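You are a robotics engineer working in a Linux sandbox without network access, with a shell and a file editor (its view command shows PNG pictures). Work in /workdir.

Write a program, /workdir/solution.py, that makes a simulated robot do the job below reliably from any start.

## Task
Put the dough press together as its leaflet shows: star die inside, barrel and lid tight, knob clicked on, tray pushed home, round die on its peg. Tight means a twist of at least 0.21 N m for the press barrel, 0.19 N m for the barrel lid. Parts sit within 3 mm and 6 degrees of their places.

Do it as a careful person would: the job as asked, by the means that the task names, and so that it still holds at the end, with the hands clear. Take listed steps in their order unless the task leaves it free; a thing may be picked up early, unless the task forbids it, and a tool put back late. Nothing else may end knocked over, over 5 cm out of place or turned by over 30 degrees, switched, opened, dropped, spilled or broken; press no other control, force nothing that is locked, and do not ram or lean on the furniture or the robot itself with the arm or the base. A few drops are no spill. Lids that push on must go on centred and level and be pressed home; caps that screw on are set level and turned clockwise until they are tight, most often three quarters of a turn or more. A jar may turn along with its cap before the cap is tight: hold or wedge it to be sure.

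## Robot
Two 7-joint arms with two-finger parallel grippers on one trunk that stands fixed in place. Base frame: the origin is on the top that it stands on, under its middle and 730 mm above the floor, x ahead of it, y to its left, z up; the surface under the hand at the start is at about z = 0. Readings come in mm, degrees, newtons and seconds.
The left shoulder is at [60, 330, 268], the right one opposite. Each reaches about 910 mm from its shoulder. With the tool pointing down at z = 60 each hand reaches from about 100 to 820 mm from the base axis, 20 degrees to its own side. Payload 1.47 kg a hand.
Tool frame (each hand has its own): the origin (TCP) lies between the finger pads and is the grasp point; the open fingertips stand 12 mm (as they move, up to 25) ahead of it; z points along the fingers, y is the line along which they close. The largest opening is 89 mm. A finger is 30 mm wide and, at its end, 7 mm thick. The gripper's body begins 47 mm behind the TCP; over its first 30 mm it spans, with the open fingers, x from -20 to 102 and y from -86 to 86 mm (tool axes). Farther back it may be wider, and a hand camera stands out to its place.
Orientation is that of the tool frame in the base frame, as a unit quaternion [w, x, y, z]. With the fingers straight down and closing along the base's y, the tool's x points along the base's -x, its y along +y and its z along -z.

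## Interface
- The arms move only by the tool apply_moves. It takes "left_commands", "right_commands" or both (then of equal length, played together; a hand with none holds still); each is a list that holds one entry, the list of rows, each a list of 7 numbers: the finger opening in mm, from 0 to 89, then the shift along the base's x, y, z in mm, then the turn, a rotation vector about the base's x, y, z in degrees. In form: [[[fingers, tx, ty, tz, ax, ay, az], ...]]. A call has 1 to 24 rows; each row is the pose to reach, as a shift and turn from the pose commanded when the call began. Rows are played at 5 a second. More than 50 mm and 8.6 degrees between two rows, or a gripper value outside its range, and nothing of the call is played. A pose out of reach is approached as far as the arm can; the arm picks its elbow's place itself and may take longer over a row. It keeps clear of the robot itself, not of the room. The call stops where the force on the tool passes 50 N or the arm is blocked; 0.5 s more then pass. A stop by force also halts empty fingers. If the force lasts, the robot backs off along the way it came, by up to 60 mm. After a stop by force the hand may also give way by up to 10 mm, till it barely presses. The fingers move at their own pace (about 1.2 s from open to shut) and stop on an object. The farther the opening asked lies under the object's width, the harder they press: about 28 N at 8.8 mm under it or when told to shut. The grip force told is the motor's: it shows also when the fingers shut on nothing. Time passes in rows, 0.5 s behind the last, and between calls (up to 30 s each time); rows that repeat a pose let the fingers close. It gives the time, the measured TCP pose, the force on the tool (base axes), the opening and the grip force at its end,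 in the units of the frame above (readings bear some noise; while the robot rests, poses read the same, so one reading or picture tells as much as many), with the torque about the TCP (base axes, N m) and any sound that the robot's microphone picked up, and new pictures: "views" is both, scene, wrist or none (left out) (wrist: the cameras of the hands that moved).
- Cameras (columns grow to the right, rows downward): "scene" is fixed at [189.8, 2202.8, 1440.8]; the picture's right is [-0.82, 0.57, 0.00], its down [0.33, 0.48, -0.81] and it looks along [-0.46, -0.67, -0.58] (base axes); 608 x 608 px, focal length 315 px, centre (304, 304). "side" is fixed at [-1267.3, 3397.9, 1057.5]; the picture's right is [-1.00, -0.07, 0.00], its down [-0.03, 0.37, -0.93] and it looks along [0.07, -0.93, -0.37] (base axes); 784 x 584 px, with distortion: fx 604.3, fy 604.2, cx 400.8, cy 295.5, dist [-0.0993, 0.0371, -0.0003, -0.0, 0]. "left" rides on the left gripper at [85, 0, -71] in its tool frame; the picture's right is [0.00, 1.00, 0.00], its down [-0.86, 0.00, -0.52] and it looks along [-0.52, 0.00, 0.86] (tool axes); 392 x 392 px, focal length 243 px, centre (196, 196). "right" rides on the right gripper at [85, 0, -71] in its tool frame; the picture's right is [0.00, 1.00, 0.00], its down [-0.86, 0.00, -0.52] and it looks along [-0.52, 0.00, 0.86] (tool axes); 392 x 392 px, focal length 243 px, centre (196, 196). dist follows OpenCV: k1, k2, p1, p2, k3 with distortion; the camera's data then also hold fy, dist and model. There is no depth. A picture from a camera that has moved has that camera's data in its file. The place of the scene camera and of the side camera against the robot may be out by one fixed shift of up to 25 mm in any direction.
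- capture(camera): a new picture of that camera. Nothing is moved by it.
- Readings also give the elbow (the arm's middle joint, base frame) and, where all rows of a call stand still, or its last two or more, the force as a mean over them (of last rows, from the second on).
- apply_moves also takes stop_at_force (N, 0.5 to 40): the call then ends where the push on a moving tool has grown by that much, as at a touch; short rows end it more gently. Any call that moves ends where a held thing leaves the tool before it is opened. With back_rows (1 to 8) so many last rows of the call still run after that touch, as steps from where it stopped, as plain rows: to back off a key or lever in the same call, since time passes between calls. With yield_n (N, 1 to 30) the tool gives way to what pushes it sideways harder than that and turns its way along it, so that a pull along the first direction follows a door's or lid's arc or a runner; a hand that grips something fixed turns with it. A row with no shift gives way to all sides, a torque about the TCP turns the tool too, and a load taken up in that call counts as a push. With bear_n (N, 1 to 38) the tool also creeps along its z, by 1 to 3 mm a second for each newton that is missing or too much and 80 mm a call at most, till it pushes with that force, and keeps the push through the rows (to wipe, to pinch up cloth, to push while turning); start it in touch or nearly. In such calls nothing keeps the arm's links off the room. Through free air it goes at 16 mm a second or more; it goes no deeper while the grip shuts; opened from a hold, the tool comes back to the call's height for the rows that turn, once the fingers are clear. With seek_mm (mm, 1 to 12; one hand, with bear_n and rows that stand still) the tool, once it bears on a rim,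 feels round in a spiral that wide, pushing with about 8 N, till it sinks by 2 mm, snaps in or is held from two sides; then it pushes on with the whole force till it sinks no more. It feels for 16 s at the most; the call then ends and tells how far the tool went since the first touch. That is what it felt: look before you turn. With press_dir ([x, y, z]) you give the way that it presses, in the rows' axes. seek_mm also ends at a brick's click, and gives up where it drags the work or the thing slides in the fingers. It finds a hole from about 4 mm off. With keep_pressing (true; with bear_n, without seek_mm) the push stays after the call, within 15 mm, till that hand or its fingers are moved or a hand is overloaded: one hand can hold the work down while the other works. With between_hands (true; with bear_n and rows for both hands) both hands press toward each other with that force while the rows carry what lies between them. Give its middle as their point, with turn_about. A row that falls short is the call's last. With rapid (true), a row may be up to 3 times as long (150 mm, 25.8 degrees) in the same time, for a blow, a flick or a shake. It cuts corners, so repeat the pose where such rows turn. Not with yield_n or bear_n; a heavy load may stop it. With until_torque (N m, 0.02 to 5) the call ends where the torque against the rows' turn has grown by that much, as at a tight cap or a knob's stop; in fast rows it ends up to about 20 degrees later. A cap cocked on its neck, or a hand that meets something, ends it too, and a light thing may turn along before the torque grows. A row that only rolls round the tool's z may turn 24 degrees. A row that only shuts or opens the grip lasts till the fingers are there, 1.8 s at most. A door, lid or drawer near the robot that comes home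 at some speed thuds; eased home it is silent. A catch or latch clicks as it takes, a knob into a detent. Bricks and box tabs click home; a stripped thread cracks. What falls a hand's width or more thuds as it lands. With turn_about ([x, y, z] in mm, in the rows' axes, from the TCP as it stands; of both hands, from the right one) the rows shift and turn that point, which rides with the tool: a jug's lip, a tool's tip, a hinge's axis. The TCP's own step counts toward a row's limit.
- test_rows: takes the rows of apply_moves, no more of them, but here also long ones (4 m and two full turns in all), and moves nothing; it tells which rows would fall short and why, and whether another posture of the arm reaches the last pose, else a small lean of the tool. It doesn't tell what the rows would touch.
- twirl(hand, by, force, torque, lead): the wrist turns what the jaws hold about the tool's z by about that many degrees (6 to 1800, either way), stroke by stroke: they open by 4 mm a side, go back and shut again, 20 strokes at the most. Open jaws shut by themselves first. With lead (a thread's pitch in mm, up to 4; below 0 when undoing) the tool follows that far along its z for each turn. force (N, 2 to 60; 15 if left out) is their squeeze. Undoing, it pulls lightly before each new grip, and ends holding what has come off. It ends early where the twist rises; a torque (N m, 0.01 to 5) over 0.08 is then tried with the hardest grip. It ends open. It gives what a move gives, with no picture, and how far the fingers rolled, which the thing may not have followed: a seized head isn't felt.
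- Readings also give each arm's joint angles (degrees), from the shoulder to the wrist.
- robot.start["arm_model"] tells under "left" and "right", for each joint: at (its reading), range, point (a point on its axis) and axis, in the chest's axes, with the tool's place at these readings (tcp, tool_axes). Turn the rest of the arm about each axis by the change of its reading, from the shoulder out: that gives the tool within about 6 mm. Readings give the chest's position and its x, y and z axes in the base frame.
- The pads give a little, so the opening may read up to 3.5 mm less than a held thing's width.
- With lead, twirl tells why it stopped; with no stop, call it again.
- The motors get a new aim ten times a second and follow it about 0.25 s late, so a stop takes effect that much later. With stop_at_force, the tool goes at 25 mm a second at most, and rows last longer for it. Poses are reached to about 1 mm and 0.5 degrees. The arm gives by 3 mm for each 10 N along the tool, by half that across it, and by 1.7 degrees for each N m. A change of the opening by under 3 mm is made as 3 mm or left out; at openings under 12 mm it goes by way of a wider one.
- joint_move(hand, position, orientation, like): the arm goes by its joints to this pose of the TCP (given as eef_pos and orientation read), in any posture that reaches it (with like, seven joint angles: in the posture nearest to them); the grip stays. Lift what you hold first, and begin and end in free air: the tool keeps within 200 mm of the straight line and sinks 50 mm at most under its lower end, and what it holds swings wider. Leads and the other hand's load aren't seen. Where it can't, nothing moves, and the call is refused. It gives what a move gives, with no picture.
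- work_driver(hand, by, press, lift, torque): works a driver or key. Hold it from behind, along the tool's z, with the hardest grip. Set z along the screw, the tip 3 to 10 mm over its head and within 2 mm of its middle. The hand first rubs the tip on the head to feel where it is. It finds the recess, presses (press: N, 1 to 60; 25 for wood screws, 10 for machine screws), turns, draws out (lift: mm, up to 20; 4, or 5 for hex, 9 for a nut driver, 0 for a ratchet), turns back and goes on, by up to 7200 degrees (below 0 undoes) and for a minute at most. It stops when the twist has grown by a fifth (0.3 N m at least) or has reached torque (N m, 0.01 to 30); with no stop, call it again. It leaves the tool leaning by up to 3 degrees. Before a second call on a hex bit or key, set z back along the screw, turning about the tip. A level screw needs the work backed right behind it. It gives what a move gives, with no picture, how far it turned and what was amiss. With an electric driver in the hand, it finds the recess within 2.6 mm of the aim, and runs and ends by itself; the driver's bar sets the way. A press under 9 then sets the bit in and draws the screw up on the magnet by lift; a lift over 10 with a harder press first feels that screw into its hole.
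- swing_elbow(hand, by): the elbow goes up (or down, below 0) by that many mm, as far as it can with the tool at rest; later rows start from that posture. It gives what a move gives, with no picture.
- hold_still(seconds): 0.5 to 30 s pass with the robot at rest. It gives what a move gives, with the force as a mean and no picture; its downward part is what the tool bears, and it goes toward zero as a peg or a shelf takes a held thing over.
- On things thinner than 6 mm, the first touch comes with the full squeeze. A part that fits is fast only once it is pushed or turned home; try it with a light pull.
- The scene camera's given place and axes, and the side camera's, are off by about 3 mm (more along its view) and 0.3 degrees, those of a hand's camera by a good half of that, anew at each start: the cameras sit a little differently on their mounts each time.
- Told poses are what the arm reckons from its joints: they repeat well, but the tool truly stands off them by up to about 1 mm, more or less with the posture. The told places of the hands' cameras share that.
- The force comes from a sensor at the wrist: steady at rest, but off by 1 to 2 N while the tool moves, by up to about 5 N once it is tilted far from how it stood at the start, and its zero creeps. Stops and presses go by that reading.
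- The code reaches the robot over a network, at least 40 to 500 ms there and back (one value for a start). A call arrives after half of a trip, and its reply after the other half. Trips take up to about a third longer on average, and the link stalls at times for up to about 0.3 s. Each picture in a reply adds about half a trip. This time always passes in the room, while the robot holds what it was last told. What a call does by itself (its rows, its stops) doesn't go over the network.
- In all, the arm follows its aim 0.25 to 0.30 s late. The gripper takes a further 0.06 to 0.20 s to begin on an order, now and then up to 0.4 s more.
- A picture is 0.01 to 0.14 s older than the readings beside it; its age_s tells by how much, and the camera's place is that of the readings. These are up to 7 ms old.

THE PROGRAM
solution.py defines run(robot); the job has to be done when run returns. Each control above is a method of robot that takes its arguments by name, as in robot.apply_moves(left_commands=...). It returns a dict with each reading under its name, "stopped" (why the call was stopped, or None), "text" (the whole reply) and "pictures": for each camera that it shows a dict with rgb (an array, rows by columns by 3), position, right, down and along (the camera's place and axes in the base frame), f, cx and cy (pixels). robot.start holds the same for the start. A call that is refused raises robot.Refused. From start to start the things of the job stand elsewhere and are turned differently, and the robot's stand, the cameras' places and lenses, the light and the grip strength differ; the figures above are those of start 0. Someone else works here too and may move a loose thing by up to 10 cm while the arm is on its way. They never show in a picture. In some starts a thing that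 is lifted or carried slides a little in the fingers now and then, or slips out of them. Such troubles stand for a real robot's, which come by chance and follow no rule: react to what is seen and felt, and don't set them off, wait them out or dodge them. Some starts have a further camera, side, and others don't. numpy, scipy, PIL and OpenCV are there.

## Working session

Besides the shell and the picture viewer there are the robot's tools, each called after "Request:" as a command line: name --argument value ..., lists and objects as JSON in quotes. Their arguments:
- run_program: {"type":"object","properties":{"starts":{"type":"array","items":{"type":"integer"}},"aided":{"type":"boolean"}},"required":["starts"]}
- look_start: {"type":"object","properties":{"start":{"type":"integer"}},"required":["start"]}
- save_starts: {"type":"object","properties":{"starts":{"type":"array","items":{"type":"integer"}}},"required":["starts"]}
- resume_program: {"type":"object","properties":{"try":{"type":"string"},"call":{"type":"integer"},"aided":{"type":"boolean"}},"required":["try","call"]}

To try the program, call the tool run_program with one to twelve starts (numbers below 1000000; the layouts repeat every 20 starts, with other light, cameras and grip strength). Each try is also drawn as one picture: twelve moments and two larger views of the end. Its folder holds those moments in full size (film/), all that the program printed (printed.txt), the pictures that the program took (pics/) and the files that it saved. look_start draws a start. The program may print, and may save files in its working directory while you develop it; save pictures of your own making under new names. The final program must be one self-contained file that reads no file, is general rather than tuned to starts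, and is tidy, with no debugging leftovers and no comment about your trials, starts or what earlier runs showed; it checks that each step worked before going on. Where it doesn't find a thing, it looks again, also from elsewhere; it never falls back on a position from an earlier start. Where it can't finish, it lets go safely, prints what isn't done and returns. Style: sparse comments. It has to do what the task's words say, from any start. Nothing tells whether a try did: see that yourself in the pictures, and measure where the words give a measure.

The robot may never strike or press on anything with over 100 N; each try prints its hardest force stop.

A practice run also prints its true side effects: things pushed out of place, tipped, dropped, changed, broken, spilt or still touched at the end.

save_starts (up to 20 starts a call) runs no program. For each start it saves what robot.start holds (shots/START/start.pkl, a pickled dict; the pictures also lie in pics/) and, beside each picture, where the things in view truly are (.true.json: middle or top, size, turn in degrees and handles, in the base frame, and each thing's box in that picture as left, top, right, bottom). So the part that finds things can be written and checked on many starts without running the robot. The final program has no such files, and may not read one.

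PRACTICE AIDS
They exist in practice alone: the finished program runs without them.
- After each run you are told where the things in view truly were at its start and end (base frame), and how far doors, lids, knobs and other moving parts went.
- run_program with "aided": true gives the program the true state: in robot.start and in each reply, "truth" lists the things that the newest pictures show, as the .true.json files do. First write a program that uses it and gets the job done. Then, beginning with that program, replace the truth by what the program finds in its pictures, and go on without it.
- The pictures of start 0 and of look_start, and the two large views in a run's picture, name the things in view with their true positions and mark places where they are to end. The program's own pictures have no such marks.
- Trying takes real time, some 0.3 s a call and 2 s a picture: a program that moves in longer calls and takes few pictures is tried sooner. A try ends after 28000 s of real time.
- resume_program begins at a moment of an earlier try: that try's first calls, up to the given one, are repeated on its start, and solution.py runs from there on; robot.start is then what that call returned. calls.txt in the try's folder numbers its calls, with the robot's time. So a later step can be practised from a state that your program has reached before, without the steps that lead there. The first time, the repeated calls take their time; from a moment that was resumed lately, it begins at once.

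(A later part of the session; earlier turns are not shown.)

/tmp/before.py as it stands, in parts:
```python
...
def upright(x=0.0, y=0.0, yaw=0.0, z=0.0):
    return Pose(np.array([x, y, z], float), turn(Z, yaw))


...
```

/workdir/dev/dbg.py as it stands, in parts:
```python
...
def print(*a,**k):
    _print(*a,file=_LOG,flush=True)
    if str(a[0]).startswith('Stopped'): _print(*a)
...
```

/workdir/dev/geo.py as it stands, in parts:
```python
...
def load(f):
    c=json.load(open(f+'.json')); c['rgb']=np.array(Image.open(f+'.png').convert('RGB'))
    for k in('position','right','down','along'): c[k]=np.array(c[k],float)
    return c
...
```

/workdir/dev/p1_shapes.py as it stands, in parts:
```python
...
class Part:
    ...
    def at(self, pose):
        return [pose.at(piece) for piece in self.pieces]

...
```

Request:
run_program --starts '[1000,1001,1002,1003,1004,1005,1006,1007,1008,1009]'

```text
start 1000: the program ran to its end; ended at 718 s after 339 calls; force stops 0; side effects: none; picture: runs/036_start1000/film.png
truly, at the start (base frame, mm): star die middle [334.0, 78.0, 6.0], turned -93.0 degrees; plunger middle [592.0, 159.0, 63.0], turned -108.0 degrees; catch tray middle [356.0, 174.0, 13.0], turned 66.0 degrees; round die middle [313.0, -283.0, 6.0], turned 31.0 degrees; press barrel middle [218.0, -258.0, 27.0], turned -98.0 degrees; barrel lid middle [182.0, -82.0, 10.0], turned 133.0 degrees; palm knob middle [368.0, -413.0, 15.0], turned -84.0 degrees; dough press leaflet middle [591.0, -113.0, 133.0], turned -90.0 degrees
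truly, at the end (base frame, mm): star die middle [370.0, -70.0, 90.0], turned -76.0 degrees; plunger middle [370.0, -70.0, 159.0], turned -159.0 degrees; catch tray middle [348.0, -71.0, 25.0], turned -90.0 degrees; round die middle [340.0, -175.0, 18.0], turned -10.0 degrees; press barrel middle [370.0, -70.0, 127.0], turned -26.0 degrees; barrel lid middle [370.0, -70.0, 176.0], turned 167.0 degrees; palm knob middle [370.0, -70.0, 224.0], turned -53.0 degrees

start 1001: the program ran to its end; ended at 742 s after 338 calls; force stops 0; side effects: none; picture: runs/036_start1001/film.png
truly, at the start (base frame, mm): star die middle [232.0, 148.0, 6.0], turned 115.0 degrees; plunger middle [121.0, 136.0, 63.0], turned -120.0 degrees; catch tray middle [380.0, 383.0, 13.0], turned -161.0 degrees; round die middle [207.0, -49.0, 6.0], turned -65.0 degrees; press barrel middle [194.0, -246.0, 27.0], turned 96.0 degrees; barrel lid middle [467.0, -141.0, 10.0], turned 87.0 degrees; palm knob middle [317.0, -187.0, 15.0], turned 164.0 degrees; dough press leaflet middle [624.0, 10.0, 133.0], turned -90.0 degrees; caddy handle middle [460.0, 530.0, 67.0], turned -90.0 degrees; dye pot middle [360.0, 520.0, 29.0], turned -90.0 degrees
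truly, at the end (base frame, mm): star die middle [370.0, 30.0, 90.0], turned 98.0 degrees; plunger middle [370.0, 30.0, 159.0], turned -160.0 degrees; catch tray middle [348.0, 31.0, 25.0], turned 90.0 degrees; round die middle [341.0, -74.0, 18.0], turned 176.0 degrees; press barrel middle [370.0, 30.0, 127.0], turned 147.0 degrees; barrel lid middle [370.0, 30.0, 176.0], turned 89.0 degrees; palm knob middle [370.0, 30.0, 224.0], turned -145.0 degrees

start 1002: the program ran to its end; ended at 821 s after 366 calls; force stops 0; side effects: none; picture: runs/036_start1002/film.png
truly, at the start (base frame, mm): star die middle [215.0, 63.0, 6.0], turned -129.0 degrees; plunger middle [467.0, 272.0, 63.0], turned 31.0 degrees; catch tray middle [206.0, 205.0, 13.0], turned -65.0 degrees; round die middle [456.0, -203.0, 6.0], turned -140.0 degrees; press barrel middle [226.0, -77.0, 27.0], turned -98.0 degrees; barrel lid middle [364.0, 199.0, 10.0], turned -157.0 degrees; palm knob middle [289.0, -326.0, 15.0], turned 155.0 degrees; dough press leaflet middle [613.0, -34.0, 133.0], turned -89.0 degrees
truly, at the end (base frame, mm): star die middle [370.0, 30.0, 90.0], turned -143.0 degrees; plunger middle [370.0, 30.0, 159.0], turned 18.0 degrees; catch tray middle [348.0, 30.0, 25.0], turned 90.0 degrees; round die middle [341.0, -75.0, 18.0], turned -5.0 degrees; press barrel middle [370.0, 30.0, 127.0], turned -111.0 degrees; barrel lid middle [370.0, 30.0, 176.0], turned 142.0 degrees; palm knob middle [370.0, 30.0, 224.0], turned -127.0 degrees; caddy handle middle [460.0, 530.0, 67.0], turned -90.0 degrees; dye pot middle [360.0, 520.0, 29.0], turned -90.0 degrees

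start 1003: the program ran to its end; ended at 864 s after 491 calls; force stops 0; side effects: none; picture: runs/036_start1003/film.png
truly, at the start (base frame, mm): star die middle [320.0, 165.0, 6.0], turned 169.0 degrees; plunger middle [396.0, 80.0, 63.0], turned -175.0 degrees; catch tray middle [178.0, -199.0, 13.0], turned -34.0 degrees; round die middle [324.0, -15.0, 6.0], turned 162.0 degrees; press barrel middle [210.0, -549.0, 27.0], turned 18.0 degrees; barrel lid middle [415.0, -31.0, 10.0], turned -5.0 degrees; palm knob middle [260.0, -377.0, 15.0], turned -123.0 degrees; dough press leaflet middle [586.0, -180.0, 133.0], turned -92.0 degrees; caddy handle middle [460.0, 330.0, 67.0], turned -90.0 degrees
truly, at the end (base frame, mm): plunger middle [370.0, -171.0, 159.0], turned -169.0 degrees; catch tray middle [178.0, -199.0, 13.0], turned -34.0 degrees; round die middle [324.0, -15.0, 6.0], turned 162.0 degrees; press barrel middle [370.0, -170.0, 127.0], turned -135.0 degrees; barrel lid middle [370.0, -170.0, 176.0], turned -57.0 degrees; palm knob middle [611.0, -385.0, 18.0], turned -169.0 degrees
Stopped, as the palm knob was not found. Not fitted: palm knob, catch tray, round die.

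start 1004: the program ran to its end; ended at 636 s after 329 calls; force stops 0; side effects: none; picture: runs/036_start1004/film.png
truly, at the start (base frame, mm): star die middle [419.0, 213.0, 6.0], turned 40.0 degrees; plunger middle [481.0, -8.0, 63.0], turned 49.0 degrees; catch tray middle [200.0, 275.0, 13.0], turned 147.0 degrees; round die middle [488.0, -160.0, 6.0], turned 86.0 degrees; press barrel middle [350.0, -277.0, 27.0], turned 178.0 degrees; barrel lid middle [242.0, -133.0, 10.0], turned -85.0 degrees; palm knob middle [91.0, -96.0, 15.0], turned -150.0 degrees; dough press leaflet middle [624.0, 10.0, 133.0], turned -90.0 degrees
truly, at the end (base frame, mm): star die middle [370.0, 30.0, 90.0], turned 38.0 degrees; plunger middle [370.0, 31.0, 159.0], turned 32.0 degrees; catch tray middle [348.0, 30.0, 25.0], turned -90.0 degrees; round die middle [340.0, -75.0, 18.0], turned -158.0 degrees; press barrel middle [370.0, 30.0, 127.0], turned -4.0 degrees; barrel lid middle [370.0, 30.0, 176.0], turned -48.0 degrees; palm knob middle [370.0, 31.0, 224.0], turned -78.0 degrees

start 1005: the program ran to its end; ended at 649 s after 333 calls; force stops 0; side effects: none; picture: runs/036_start1005/film.png
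truly, at the start (base frame, mm): star die middle [225.0, 19.0, 6.0], turned -96.0 degrees; plunger middle [473.0, 113.0, 63.0], turned -163.0 degrees; catch tray middle [175.0, 142.0, 13.0], turned -157.0 degrees; round die middle [144.0, -96.0, 6.0], turned 8.0 degrees; press barrel middle [362.0, -248.0, 27.0], turned -161.0 degrees; barrel lid middle [477.0, 355.0, 10.0], turned -132.0 degrees; palm knob middle [221.0, -100.0, 15.0], turned 10.0 degrees; dough press leaflet middle [624.0, 10.0, 133.0], turned -90.0 degrees
truly, at the end (base frame, mm): star die middle [370.0, 30.0, 90.0], turned -132.0 degrees; plunger middle [370.0, 30.0, 159.0], turned -178.0 degrees; catch tray middle [348.0, 31.0, 25.0], turned 90.0 degrees; round die middle [340.0, -75.0, 18.0], turned -91.0 degrees; press barrel middle [370.0, 30.0, 127.0], turned 121.0 degrees; barrel lid middle [370.0, 30.0, 176.0], turned -150.0 degrees; palm knob middle [370.0, 30.0, 224.0], turned 9.0 degrees

start 1006: the program ran to its end; ended at 816 s after 408 calls; force stops 0; side effects: none; picture: runs/036_start1006/film.png
truly, at the start (base frame, mm): star die middle [356.0, 218.0, 6.0], turned 54.0 degrees; plunger middle [467.0, 50.0, 63.0], turned -32.0 degrees; catch tray middle [535.0, 373.0, 13.0], turned 110.0 degrees; round die middle [299.0, -194.0, 6.0], turned -34.0 degrees; press barrel middle [398.0, -329.0, 27.0], turned 29.0 degrees; barrel lid middle [378.0, 382.0, 10.0], turned 69.0 degrees; palm knob middle [365.0, -118.0, 15.0], turned 38.0 degrees; dough press leaflet middle [621.0, 62.0, 133.0], turned -88.0 degrees; caddy handle middle [460.0, 580.0, 67.0], turned -90.0 degrees; dye pot middle [360.0, 570.0, 29.0], turned -90.0 degrees;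 pot lid middle [260.0, 570.0, 11.0], turned -90.0 degrees
truly, at the end (base frame, mm): plunger middle [370.0, 80.0, 159.0], turned -15.0 degrees; catch tray middle [348.0, 80.0, 25.0], turned 90.0 degrees; round die middle [341.0, -24.0, 18.0], turned 51.0 degrees; press barrel middle [370.0, 80.0, 127.0], turned 66.0 degrees; barrel lid middle [370.0, 80.0, 176.0], turned 17.0 degrees; palm knob middle [370.0, 80.0, 224.0], turned 29.0 degrees

start 1007: the program ran to its end; ended at 682 s after 328 calls; force stops 0; side effects: none; picture: runs/036_start1007/film.png
truly, at the start (base frame, mm): star die middle [470.0, 263.0, 6.0], turned -170.0 degrees; plunger middle [483.0, 128.0, 63.0], turned 11.0 degrees; catch tray middle [227.0, 237.0, 13.0], turned -81.0 degrees; press barrel middle [411.0, -242.0, 27.0], turned 126.0 degrees; barrel lid middle [214.0, 51.0, 10.0], turned 8.0 degrees; palm knob middle [480.0, -125.0, 15.0], turned -79.0 degrees; dough press leaflet middle [624.0, 10.0, 133.0], turned -90.0 degrees
truly, at the end (base frame, mm): star die middle [370.0, 29.0, 90.0], turned 174.0 degrees; plunger middle [370.0, 31.0, 159.0], turned 4.0 degrees; catch tray middle [348.0, 31.0, 25.0], turned 90.0 degrees; round die middle [340.0, -75.0, 18.0], turned 152.0 degrees; press barrel middle [370.0, 30.0, 127.0], turned -38.0 degrees; barrel lid middle [370.0, 30.0, 176.0], turned 7.0 degrees; palm knob middle [370.0, 31.0, 224.0], turned -78.0 degrees

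start 1008: the program ran to its end; ended at 755 s after 412 calls; force stops 0; side effects: none; picture: runs/036_start1008/film.png
truly, at the start (base frame, mm): star die middle [294.0, 181.0, 6.0], turned 106.0 degrees; plunger middle [189.0, 386.0, 63.0], turned -159.0 degrees; catch tray middle [356.0, 356.0, 13.0], turned -106.0 degrees; round die middle [271.0, -191.0, 6.0], turned -164.0 degrees; press barrel middle [382.0, -243.0, 27.0], turned 174.0 degrees; barrel lid middle [604.0, 262.0, 10.0], turned 163.0 degrees; palm knob middle [253.0, -290.0, 15.0], turned -112.0 degrees; dough press leaflet middle [569.0, -51.0, 133.0], turned -90.0 degrees; caddy handle middle [460.0, 530.0, 67.0], turned -90.0 degrees; dye pot middle [360.0, 520.0, 29.0], turned -90.0 degrees; pot lid middle [260.0, 520.0, 11.0], turned -90.0 degrees
truly, at the end (base frame, mm): star die middle [371.0, 30.0, 90.0], turned 103.0 degrees; plunger middle [370.0, 31.0, 159.0], turned -153.0 degrees; catch tray middle [348.0, 31.0, 25.0], turned 90.0 degrees; round die middle [341.0, -75.0, 18.0], turned 50.0 degrees; press barrel middle [370.0, 30.0, 127.0], turned -17.0 degrees; barrel lid middle [370.0, 30.0, 176.0], turned 165.0 degrees; palm knob middle [370.0, 31.0, 224.0], turned -74.0 degrees

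start 1009: the program ran to its end; ended at 657 s after 362 calls; force stops 0; side effects: none; picture: runs/036_start1009/film.png
truly, at the start (base frame, mm): star die middle [399.0, 177.0, 6.0], turned 110.0 degrees; plunger middle [468.0, 300.0, 63.0], turned -57.0 degrees; catch tray middle [192.0, 194.0, 13.0], turned -37.0 degrees; round die middle [67.0, -119.0, 6.0], turned 83.0 degrees; press barrel middle [348.0, -325.0, 27.0], turned -69.0 degrees; barrel lid middle [135.0, -26.0, 10.0], turned -168.0 degrees; palm knob middle [247.0, -374.0, 15.0], turned -60.0 degrees; dough press leaflet middle [568.0, -8.0, 133.0], turned -92.0 degrees
truly, at the end (base frame, mm): star die middle [320.0, 30.0, 90.0], turned 76.0 degrees; plunger middle [320.0, 30.0, 159.0], turned -130.0 degrees; catch tray middle [298.0, 29.0, 25.0], turned 90.0 degrees; round die middle [291.0, -75.0, 18.0], turned 43.0 degrees; press barrel middle [320.0, 30.0, 127.0], turned 150.0 degrees; barrel lid middle [320.0, 30.0, 176.0], turned -112.0 degrees; palm knob middle [320.0, 30.0, 224.0], turned 41.0 degrees
```

```bash
cd /workdir/runs/036_start1003 && ls . | tr '\n' ' '; ls pics | wc -l; ls pics | tail -4; sed -n '268,290p' calls.txt | cut -c1-170; grep -n -i "left the tool\|thud" calls.txt | cut -c1-200
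```

```text
calls.txt film film.png pics printed.txt solution.py 198
535_left.json
535_left.png
540_left.json
540_left.png
268 474.2 s joint_move
269 475.4 s joint_move
270 476.5 s hold_still
271 476.7 s capture
272 477.9 s apply_moves
273 483.5 s apply_moves
274 486.6 s apply_moves
275 487.9 s apply_moves
276 489.1 s hold_still
277 489.2 s capture
278 490.9 s apply_moves
279 550.2 s twirl
280 551.5 s apply_moves
281 553.2 s apply_moves
282 554.4 s apply_moves
283 558.1 s apply_moves
284 559.6 s apply_moves
285 560.8 s apply_moves
286 566.9 s apply_moves
287 568.8 s joint_move
288 570.4 s joint_move
289 572.1 s joint_move
290 574.0 s apply_moves
```

View /workdir/runs/036_start1003/film.png

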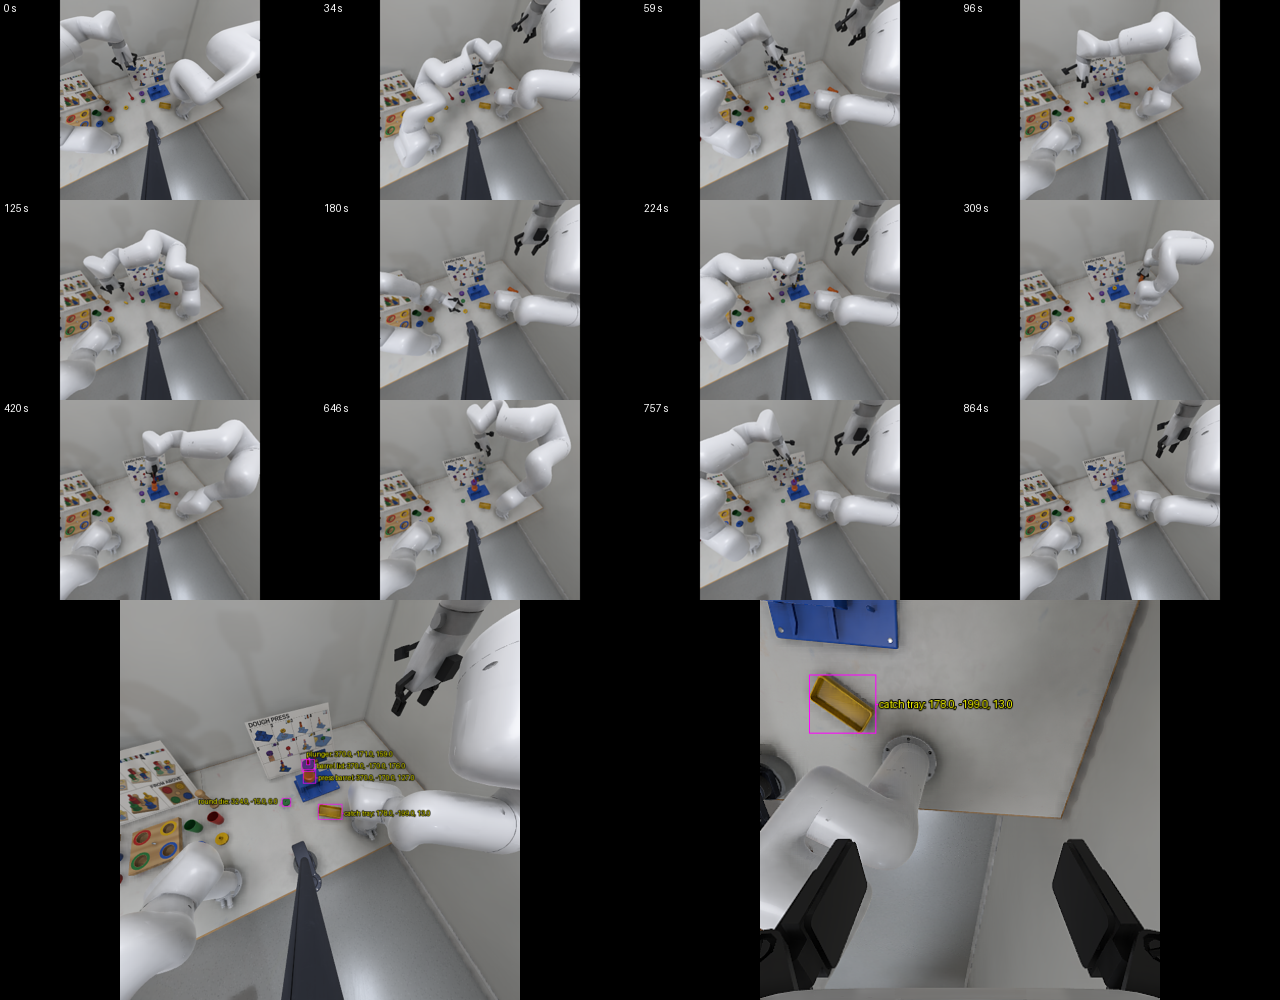

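```bash
cd /workdir/runs/036_start1003 && OMP_NUM_THREADS=1 python3 - <<'E'
import glob,json,cv2,numpy as np
fs=[f for f in sorted(glob.glob('pics/*.png')) if int(f[5:8])>=300]
out=[]
for f in fs:
    c=json.load(open(f[:-4]+'.json')); im=cv2.imread(f)
    d=np.array([611,-385,18.])-c['position']; z=d@c['along']
    u,v=c['cx']+c['f']*d@c['right']/z,c['cy']+c['f']*d@c['down']/z
    inview=z>0 and 0<u<392 and 0<v<392
    if len(out)<9 or inview and len(out)<20:
        if inview: cv2.circle(im,(int(u),int(v)),22,(255,0,255),1)
        cv2.putText(im,f[5:-4]+' '+str(np.round(c['position']).astype(int).tolist()),(4,18),0,0.6,(255,255,0),2)
        out.append(cv2.resize(im,(260,260),interpolation=cv2.INTER_AREA))
while len(out)%5: out.append(out[0]*0)
cv2.imwrite('/workdir/v/a.png',np.vstack([np.hstack(out[i:i+5]) for i in range(0,len(out),5)])); print(len(fs))
E
```

```text
47
```

View /workdir/v/a.png

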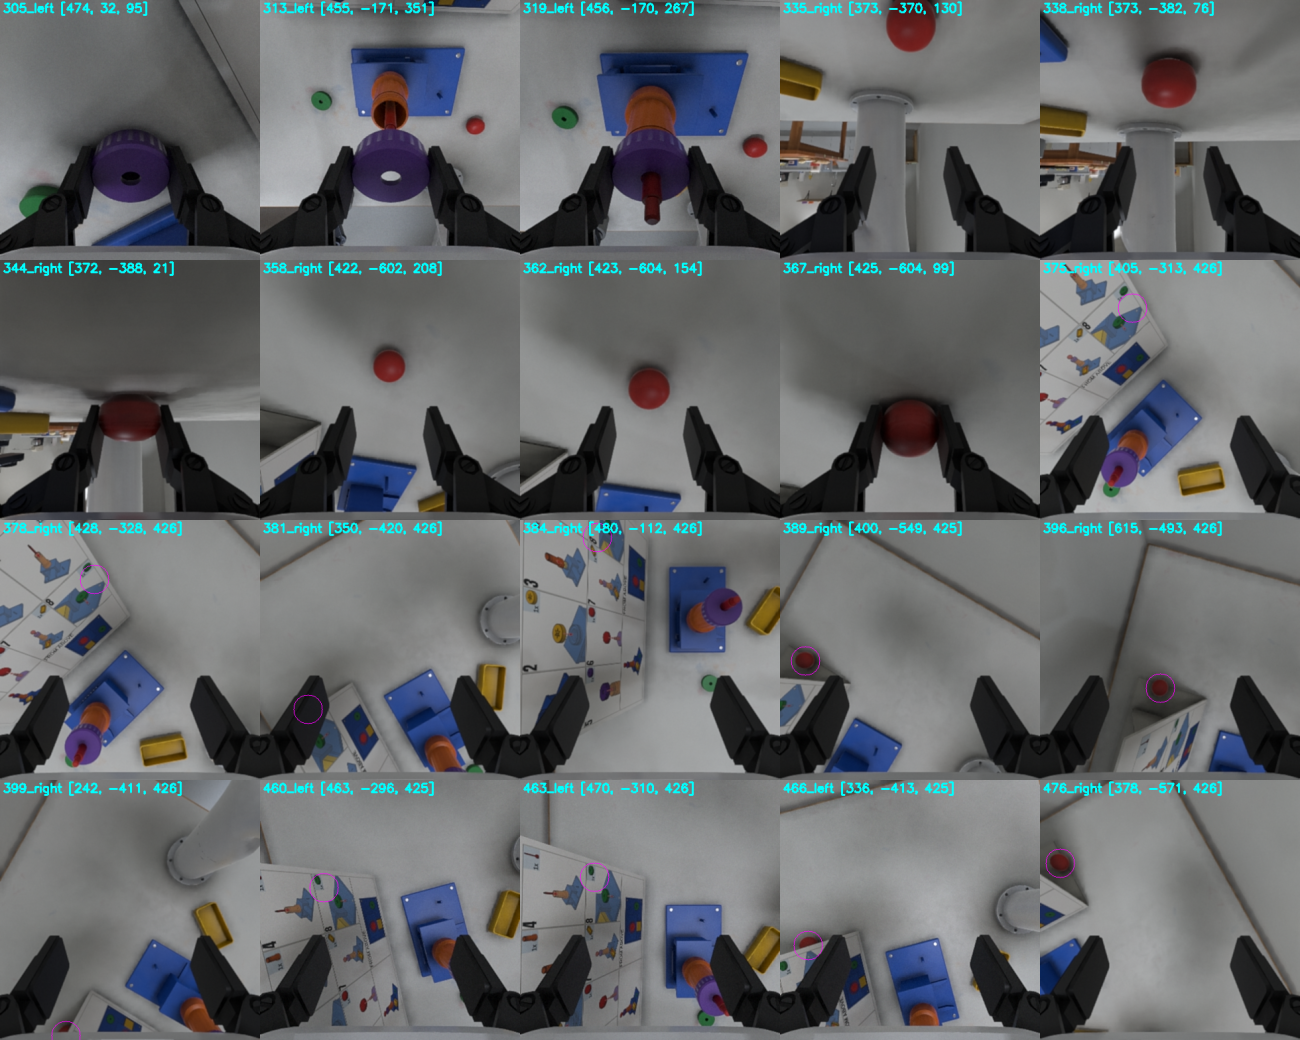

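```bash
cd /workdir/dev && OMP_NUM_THREADS=1 python3 - <<'E'
exec(open('common.py').read())
for f in glob.glob('/workdir/shots/3/pics/*scene.true.json'): print([o for o in json.load(open(f))['things'] if o['name']=='dough press leaflet'])
out=[]
L=upright(586,-180,-2)*upright(-100,0)
for k in ('396_right','389_right','358_right'):
    f=f'/workdir/runs/036_start1003/pics/{k}'; c=json.load(open(f+'.json')); im=cv2.imread(f+'.png')
    im=cv2.resize(np.clip(im*1.5,0,255).astype(np.uint8),None,fx=3,fy=3,interpolation=cv2.INTER_CUBIC)
    P=L.at([[0,-210,0],[154,-210,266],[200,-210,0]]); d=P-c['position']; z=d@c['along']
    uv=3*np.c_[c['cx']+c['f']*d@c['right']/z,c['cy']+c['f']*d@c['down']/z]
    cv2.polylines(im,[uv.astype(np.int32)],True,(0,255,255),1,cv2.LINE_AA)
    x0={'396_right':330,'389_right':0,'358_right':0}[k]; out.append(im[560:1176,x0:x0+440])
cv2.imwrite('/workdir/v/a.png',np.hstack(out))
E
cat ../exp.sh; sed -n 1,200p x8.py | head -40
```

```text
[{'name': 'dough press leaflet', 'centre': [586.0, -180.0, 133.0], 'size': [420.0, 193.0, 265.0], 'yaw': -92.0, 'tilt': 0, 'foot_top_z': [0.0, 265.0], 'box': [154, 113, 332, 265]}]
#!/bin/bash
# exp.sh FILE : program + debug + an experiment that redefines _run
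cd /workdir; cat dev/p[0-9]_*.py dev/dbg.py dev/$1 > solution.py; python3 -m py_compile solution.py && echo ok


def _run(robot):
    import re
    j=Job(robot); j.bench.stand=upright(470,30); j.bench.fitted=set(STEPS); out=[]
    j.bench.room_distance=lambda p:np.minimum(solid_distance(p,upright(),POST_FOOT),rod_distance(p,*POST))
    def probe(hand,poses):
        a=j.aim[hand]
        return robot.test_rows(**{hand+'_commands':[[[float(v) for v in (j.opening[hand],*(p.p-a.p),*rotvec(p.R@a.R.T))] for p in poses]]})['text']
    for hand,foot,az in (('right','right',25),('left','right',60)):
      u=turn(Z,az)@X; c=j.arms[foot].foot
      for lean in (0,25,46):
        for roll in (0,90,180):
            R=turn(Z,az)@turn(Y,lean)@DOWN@turn(Z,roll)
            if (R[:,2]@u)>1e-6: R=turn(Z,az)@turn(Y,-lean)@DOWN@turn(Z,roll)
            _,q,cost=j.cheapest(hand,[[Pose(c+260*u+220*Z,R),Pose(c+200*u+60*Z,R)]])
            if cost>=BARRED: continue
            try: j.travel(hand,q)
            except Trouble: continue
            for op in (70,0):
              j.opening[hand]=op
              for z in (35,70,110,150):
                t=probe(hand,[Pose(c+260*u+z*Z,R),Pose(c+30*u+z*Z,R)])
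                m=re.findall(r'row (\d+): (.*?); short by ([\d.]+)',t)
                out.append((hand,az,lean,roll,op,z,R,c,u,m,j.joints(hand)))
            j.opening[hand]=89
    _pk.dump(out,open('guard.pkl','wb'))
```

View /workdir/v/a.png

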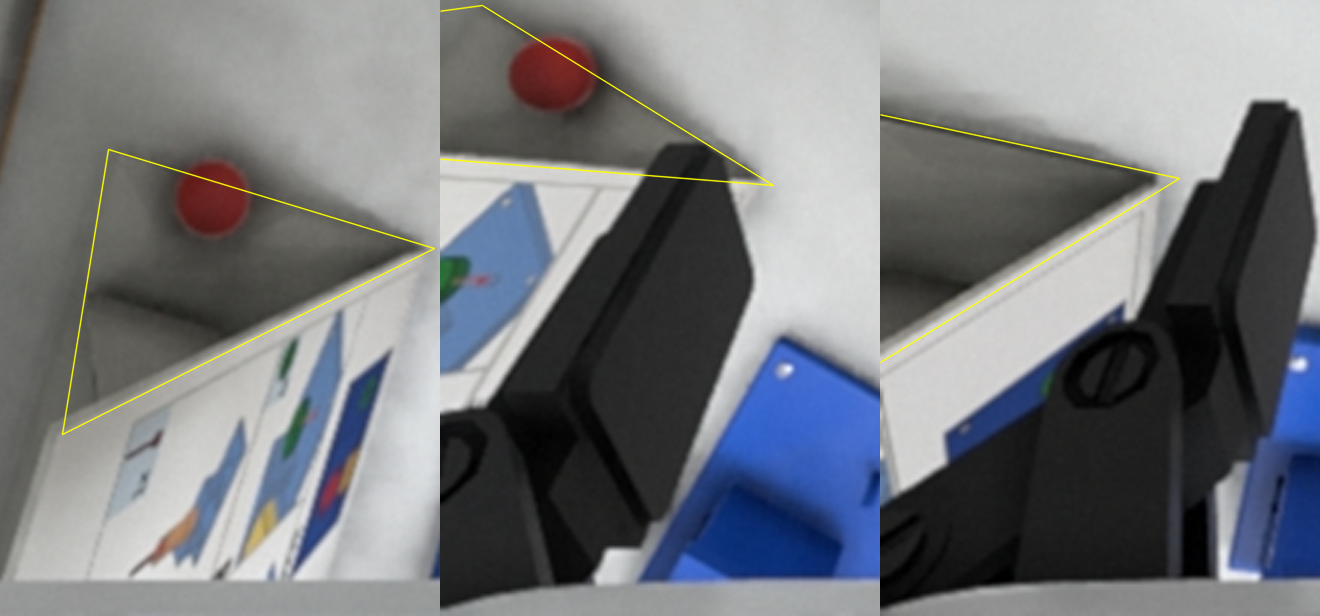

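```bash
cd /workdir; ls; wc -l dev/p*.py solution.py; cmp solution.py runs/036_start1000/solution.py && echo same; grep -n "leaflet" dev/p*.py
```

```text
__pycache__
build.sh
dev
dev_bak1
dev_bak2
dev_bak3
dev_bak4
dev_bak5
exp.sh
lg.sh
pics
r.sh
runs
shots
solution.py
start0
v
    91 dev/p0_head.py
   125 dev/p1_shapes.py
   128 dev/p2_vision.py
   192 dev/p3_arm.py
   366 dev/p4_motion.py
   193 dev/p5_find.py
   195 dev/p6_look.py
   342 dev/p7_hands.py
   323 dev/p8_job.py
  1955 solution.py
  3910 total
same
dev/p0_head.py:1:"""Assemble the dough press in the leaflet's order, guided by the two wrist cameras and by touch."""
dev/p1_shapes.py:90:# The stand's frame: origin on the table under the neck, x toward the leaflet
dev/p1_shapes.py:123:# The leaflet's frame: origin under the middle of its foot; it leans back by 30 degrees
dev/p3_arm.py:132:    """What is known of the table: the stand, the leaflet and where each part is."""
dev/p3_arm.py:136:        self.leaflet = None
dev/p3_arm.py:168:    def leaflet_distance(self, points):
dev/p3_arm.py:169:        if self.leaflet is not None:
dev/p3_arm.py:170:            (x, y, z), half = np.moveaxis(points - self.leaflet.p, -1, 0), 220
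dev/p3_arm.py:178:        """Distance to the walls, the leaflet and the camera post."""
dev/p3_arm.py:182:        return np.minimum(np.minimum(walls, post), self.leaflet_distance(points))
dev/p5_find.py:180:def fit_leaflet(view, stand):
dev/p5_find.py:181:    """The leaflet's pose, from the blue plan printed near its foot, and the misfit in mm."""
dev/p6_look.py:38:        """Blobs of the part's colour that are neither on the leaflet, nor in the kit next door, nor another part."""
dev/p6_look.py:51:            if bench.leaflet is not None and bench.leaflet_distance(sight).min() < -3:
dev/p6_look.py:102:        """Find the stand, tune both cameras on it, and find the leaflet and the parts."""
dev/p6_look.py:117:        bench.leaflet = min((fit_leaflet(view, bench.stand) for _, view in views), key=lambda fit: fit[1])[0]
dev/p6_look.py:119:            view = bench.leaflet is None and self.look_at(bench.stand.at([150, y, 40]), 380, leans=(15, 0))
dev/p6_look.py:121:                bench.leaflet = fit_leaflet(view, bench.stand)[0]
```

```bash
cd /workdir; cat dev/p3_arm.py
```

```text
# Kinematics and clearance

# Balls that cover the right arm at its zero readings, from its foot: link, x, y, z, radius
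ARM_BALLS = np.array([
    (0, 0, 0, 200, 52), (0, 0, 15, 267, 62), (1, 0, 85, 267, 58), (1, 0, 85, 330, 52), (1, 0, 60, 385, 52),
    (1, 0, 10, 420, 55), (2, 0, 0, 470, 50), (2, 25, 5, 520, 52), (2, 52, 15, 560, 72), (3, 52, -75, 560, 75),
    (3, 25, -85, 610, 38), (3, 0, -70, 650, 38), (3, -25, 0, 640, 46), (3, -25, 0, 680, 47), (3, -25, 0, 725, 46),
    (4, -25, 0, 775, 44), (4, -25, -35, 815, 40), (4, -25, -70, 855, 36), (4, -25, -70, 904, 45),
    (5, -25, 0, 904, 42), (5, -65, 0, 905, 48), (5, -101, 0, 895, 44), (5, -101, 0, 945, 42),
    (5, -101, 0, 985, 40)], float)
GRIPPER_BALLS = np.array([(0, 0, -5, 42), (0, 50, -55, 40), (0, -50, -55, 40), (0, 0, -90, 55), (0, 0, -150, 48),
                          (90, 0, -84, 28), (-46, 0, -98, 27)], float)
# The robot keeps its fingers off its own pedestals as if they were wide open
OPEN_TIPS = np.array([(x, y, 8) for x in (-12, 12) for y in (-48, 48)], float)
# The camera post between the arms
POST_FOOT = [lathe((54, 0), (54, 62)), lathe((40, 62), (40, 90)), slab(-100, 70, -25, 25, 88, 107)]
POST = [-22, 0, 107], [-120, 0, 800], 34
# The joint angles within which the arms are kept
COMFORT = np.array([[-80, -62, -85, 15, -115, -25, -170], [125, 85, 85, 178, 115, 155, 170]], float)
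LINK = np.r_[ARM_BALLS[:, 0], np.full(len(GRIPPER_BALLS), 7)].astype(int)
RADII = np.r_[ARM_BALLS[:, 4], GRIPPER_BALLS[:, 3]]


def hand_balls(opening):
    """Balls that cover the gripper and its camera in the tool frame: x, y, z, radius."""
    tip, g = tip_reach(opening), opening / 2
    side = [(x, g + 3.5, tip - z, 3.8) for x in (-12, -4, 4, 12) for z in (4, 11)]
    side += [(x, g + 7.5, tip - z, 8) for x in (-8, 8) for z in (21, 33, 45)]
    side += [(0, g + 16, tip - 50, 11), (0, g + 27, tip - 64, 11), (0, g + 38, tip - 80, 11), (0, g + 24, -80, 12),
             (3, 27, -75, 27), (0, 15, -102, 37), (0, 8, -135, 41), (0, 48, -168, 13)]
    side += [(x, y, -58, 12) for x in (-10, 17) for y in (13, 39)]
    middle = [(0, 0, -166, 42), (-46, 0, -98, 26), (90, 0, -84, 25), (58, 0, -110, 14)]
    return np.array(side + [(x, -y, z, r) for x, y, z, r in side] + middle, float)


class Arm:
    def __init__(self, start, hand):
        model = start["arm_model"][hand]
        chest = Pose(np.array(start["chest position"], float), np.array(start["chest axes"], float).T)
        self.low, self.high = np.array(model["range"], float).T
        self.set_axes(chest.at(model["point"]), np.array(model["axis"], float) @ chest.R.T)
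        tool_axes = Rotation.from_matrix(chest.R @ np.array(model["tool_axes"], float).T).as_matrix()
        R, t = (a[0] for a in self.frames(-np.array(model["at"], float)))
        self.set_axes(np.einsum("jab,jb->ja", R, self.point) + t, np.einsum("jab,jb->ja", R, self.axis))
        self.tcp = Pose(t[6], R[6]) * Pose(chest.at(model["tcp"]), tool_axes)
        self.foot = self.point[0] * [1, 1, 0]
        self.inward = -np.sign(self.foot[1])
        self.centres = np.vstack([ARM_BALLS[:, 1:4] * [1, self.inward, 1] + self.foot,
                                  self.tcp.at(GRIPPER_BALLS[:, :3])])

    def set_axes(self, point, axis):
        self.point, self.axis = point, axis / norm(axis)[:, None]
        self.skew = np.array([np.cross(np.eye(3), a) for a in self.axis])

    def frames(self, q):
        q = np.radians(np.atleast_2d(q))[..., None, None]
        steps = np.eye(3) + np.sin(q) * self.skew + (1 - np.cos(q)) * (self.skew @ self.skew)
        moves = self.point - np.einsum("njab,jb->nja", steps, self.point)
        R, t = [steps[:, 0]], [moves[:, 0]]
        for j in range(1, 7):
            t.append(t[-1] + np.einsum("nab,nb->na", R[-1], moves[:, j]))
            R.append(R[-1] @ steps[:, j])
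        return np.stack(R, 1), np.stack(t, 1)

    def tool(self, q):
        R, t = self.frames(q)
        return R[:, 6] @ self.tcp.p + t[:, 6], R[:, 6] @ self.tcp.R

    def balls(self, q):
        R, t = self.frames(q)
        link = np.minimum(LINK, 6)
        return np.einsum("nmab,mb->nma", R[:, link], self.centres) + t[:, link]

    def seed(self, p, swivel):
        q = np.tile([0.0, -5, 0, 125, 0, 60, 0], (len(p), 1))
        q[:, 0] = self.inward * np.degrees(np.arctan2(*(p - self.foot)[:, 1::-1].T)) - swivel
        q[:, 2] = swivel
        return q

    def solve(self, p, axes, q, rounds=25):
        """Joint angles for many poses at once, the third joint kept as in q; and which were reached."""
        q, free = np.array(q, float), [0, 1, 3, 4, 5]
        for _ in range(rounds):
            R, t = self.frames(q)
            at, z = R[:, 6] @ self.tcp.p + t[:, 6], R[:, 6] @ self.tcp.R[:, 2]
            error = np.concatenate([(p - at) / 300, axes[:, :, 2] - z], 1)
            if np.abs(error).max() < 3e-4:
                break
            spin = np.einsum("njab,jb->nja", R[:, free], self.axis[free])
            pivot = np.einsum("njab,jb->nja", R[:, free], self.point[free]) + t[:, free]
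            J = np.concatenate([np.cross(spin, at[:, None] - pivot) / 300, np.cross(spin, z[:, None])], 2)
            step = np.linalg.solve(J @ J.transpose(0, 2, 1) + 5e-4 * np.eye(5), J @ error[..., None])[..., 0]
            q[:, free] += np.degrees(step / np.maximum(1, np.abs(step).max(1, keepdims=True) / 0.5))
            q[:, :6] = np.clip(q[:, :6], self.low[:6], self.high[:6])
        now = self.tool(q)[1]
        roll = np.degrees(np.arctan2((axes[:, :, 0] * now[:, :, 1]).sum(1), (axes[:, :, 0] * now[:, :, 0]).sum(1)))
        q[:, 6] = wrap(q[:, 6] + roll * np.sign(self.axis[6] @ self.tcp.R[:, 2]))
        return q, norm(error) < 3e-3

    def strain(self, q):
        """How awkward a posture is."""
        room = np.minimum(q - self.low, self.high - q)
        return (np.maximum(0, 35 - room) ** 2).sum(1) / 150 + 100 * ((room < 7) | (q != np.clip(q, *COMFORT))).any(1) \
            + np.abs(q[:, 2]) / 60 + np.maximum(0, 25 - np.abs(q[:, 5])) / 5 + (np.abs(q[:, 4]) / 90) ** 2 \
            + np.maximum(0, -q[:, 1] - 45) / 10 + np.maximum(0, 45 - q[:, 3]) / 10


def solid_distance(points, pose, pieces):
    """Distance to convex pieces, each taken as its bounding box cut by its bounding cylinder."""
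    local = (points - pose.p) @ pose.R
    radial = norm(local[..., :2])
    best = np.inf
    for piece in pieces:
        low, high = piece.min(0), piece.max(0)
        d = np.maximum(low - local, local - high)
        box = norm(np.maximum(d, 0)) + np.minimum(d.max(-1), 0)
        r = radial - norm(piece[:, :2]).max()
        tube = np.hypot(np.maximum(r, 0), np.maximum(d[..., 2], 0)) + np.minimum(np.maximum(r, d[..., 2]), 0)
        best = np.minimum(best, np.maximum(box, tube))
    return best


def rod_distance(points, a, b, radius):
    a, b = np.asarray(a, float), np.asarray(b, float)
    share = np.clip((points - a) @ (b - a) / ((b - a) @ (b - a)), 0, 1)
    return norm(points - a - share[..., None] * (b - a)) - radius


class Bench:
    """What is known of the table: the stand, the leaflet and where each part is."""

    def __init__(self):
        self.stand = None
        self.leaflet = None
        self.parts = {}
        self.fitted = set()
        self.tumbled = set()
        self.last_seen = {}

    def forget(self, name, near=None):
        """The part has to be looked for again; given a place near it, it may now be any way up."""
        pose = self.parts.pop(name, None)
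        self.fitted.discard(name)
        if near is not None:
            self.tumbled.add(name)
            self.last_seen[name] = near * [1, 1, 0]
        elif pose is not None:
            self.last_seen[name] = pose.at(PARTS[name].middle) * [1, 1, 0]

    def screens(self):
        """What may hide a part: the foot of the post, and the pieces of the press that stand over its plate."""
        pieces = POST_FOOT + ([] if self.stand is None else [self.stand.at(piece) for piece in STAND[2:]])
        return pieces + [piece for name in self.fitted & {BARREL, LID} for piece in PARTS[name].at(self.parts[name])]

    def grounds(self, point):
        """The heights at which the table and the stand can bear a part whose middle is here."""
        x, y, _ = self.stand.inverse().at(point)
        return [0] + [top for piece, top in ((STAND[1], PLATE_TOP), (STAND[2], DECK_TOP))
                      if piece[:, 0].min() < x < piece[:, 0].max() and piece[:, 1].min() < y < piece[:, 1].max()]

    def possible(self, name, pose):
        """Whether the part can be there without reaching into the table or the stand."""
        points = pose.at(PARTS[name].points)
        return points[:, 2].min() > -7 and solid_distance(points, self.stand, STAND[:3] + STAND[4:]).min() > -3.5

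    def leaflet_distance(self, points):
        if self.leaflet is not None:
            (x, y, z), half = np.moveaxis(points - self.leaflet.p, -1, 0), 220
        else:
            foot = 420 if self.stand is None else self.stand.p[0] + 90
            (x, y, z), half = np.moveaxis(points - foot * X, -1, 0), 2000
        d = np.stack([(LEAN * z - x) / np.hypot(1, LEAN) - 5, np.abs(y) - half, z - 268], -1)
        return norm(np.maximum(d, 0)) + np.minimum(d.max(-1), 0)

    def room_distance(self, points):
        """Distance to the walls, the leaflet and the camera post."""
        front, right = (630, -490) if self.stand is None else self.stand.p[:2] + [371, -575]
        walls = np.minimum(front - points[..., 0], points[..., 1] - right)
        post = np.minimum(solid_distance(points, upright(), POST_FOOT), rod_distance(points, *POST))
        return np.minimum(np.minimum(walls, post), self.leaflet_distance(points))

    def clutter_distance(self, points, skip=()):
        """Distance to the stand, the parts and the kit next door."""
        if self.stand is None:
            return points[..., 2] - 150
        best = solid_distance(points, self.stand, STAND + FITTINGS)
        for name, pose in self.parts.items():
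            if name not in skip:
                best = np.minimum(best, solid_distance(points, pose, PARTS[name].pieces))
        return np.minimum(best, solid_distance(points, self.stand, NEXT_KIT))
```

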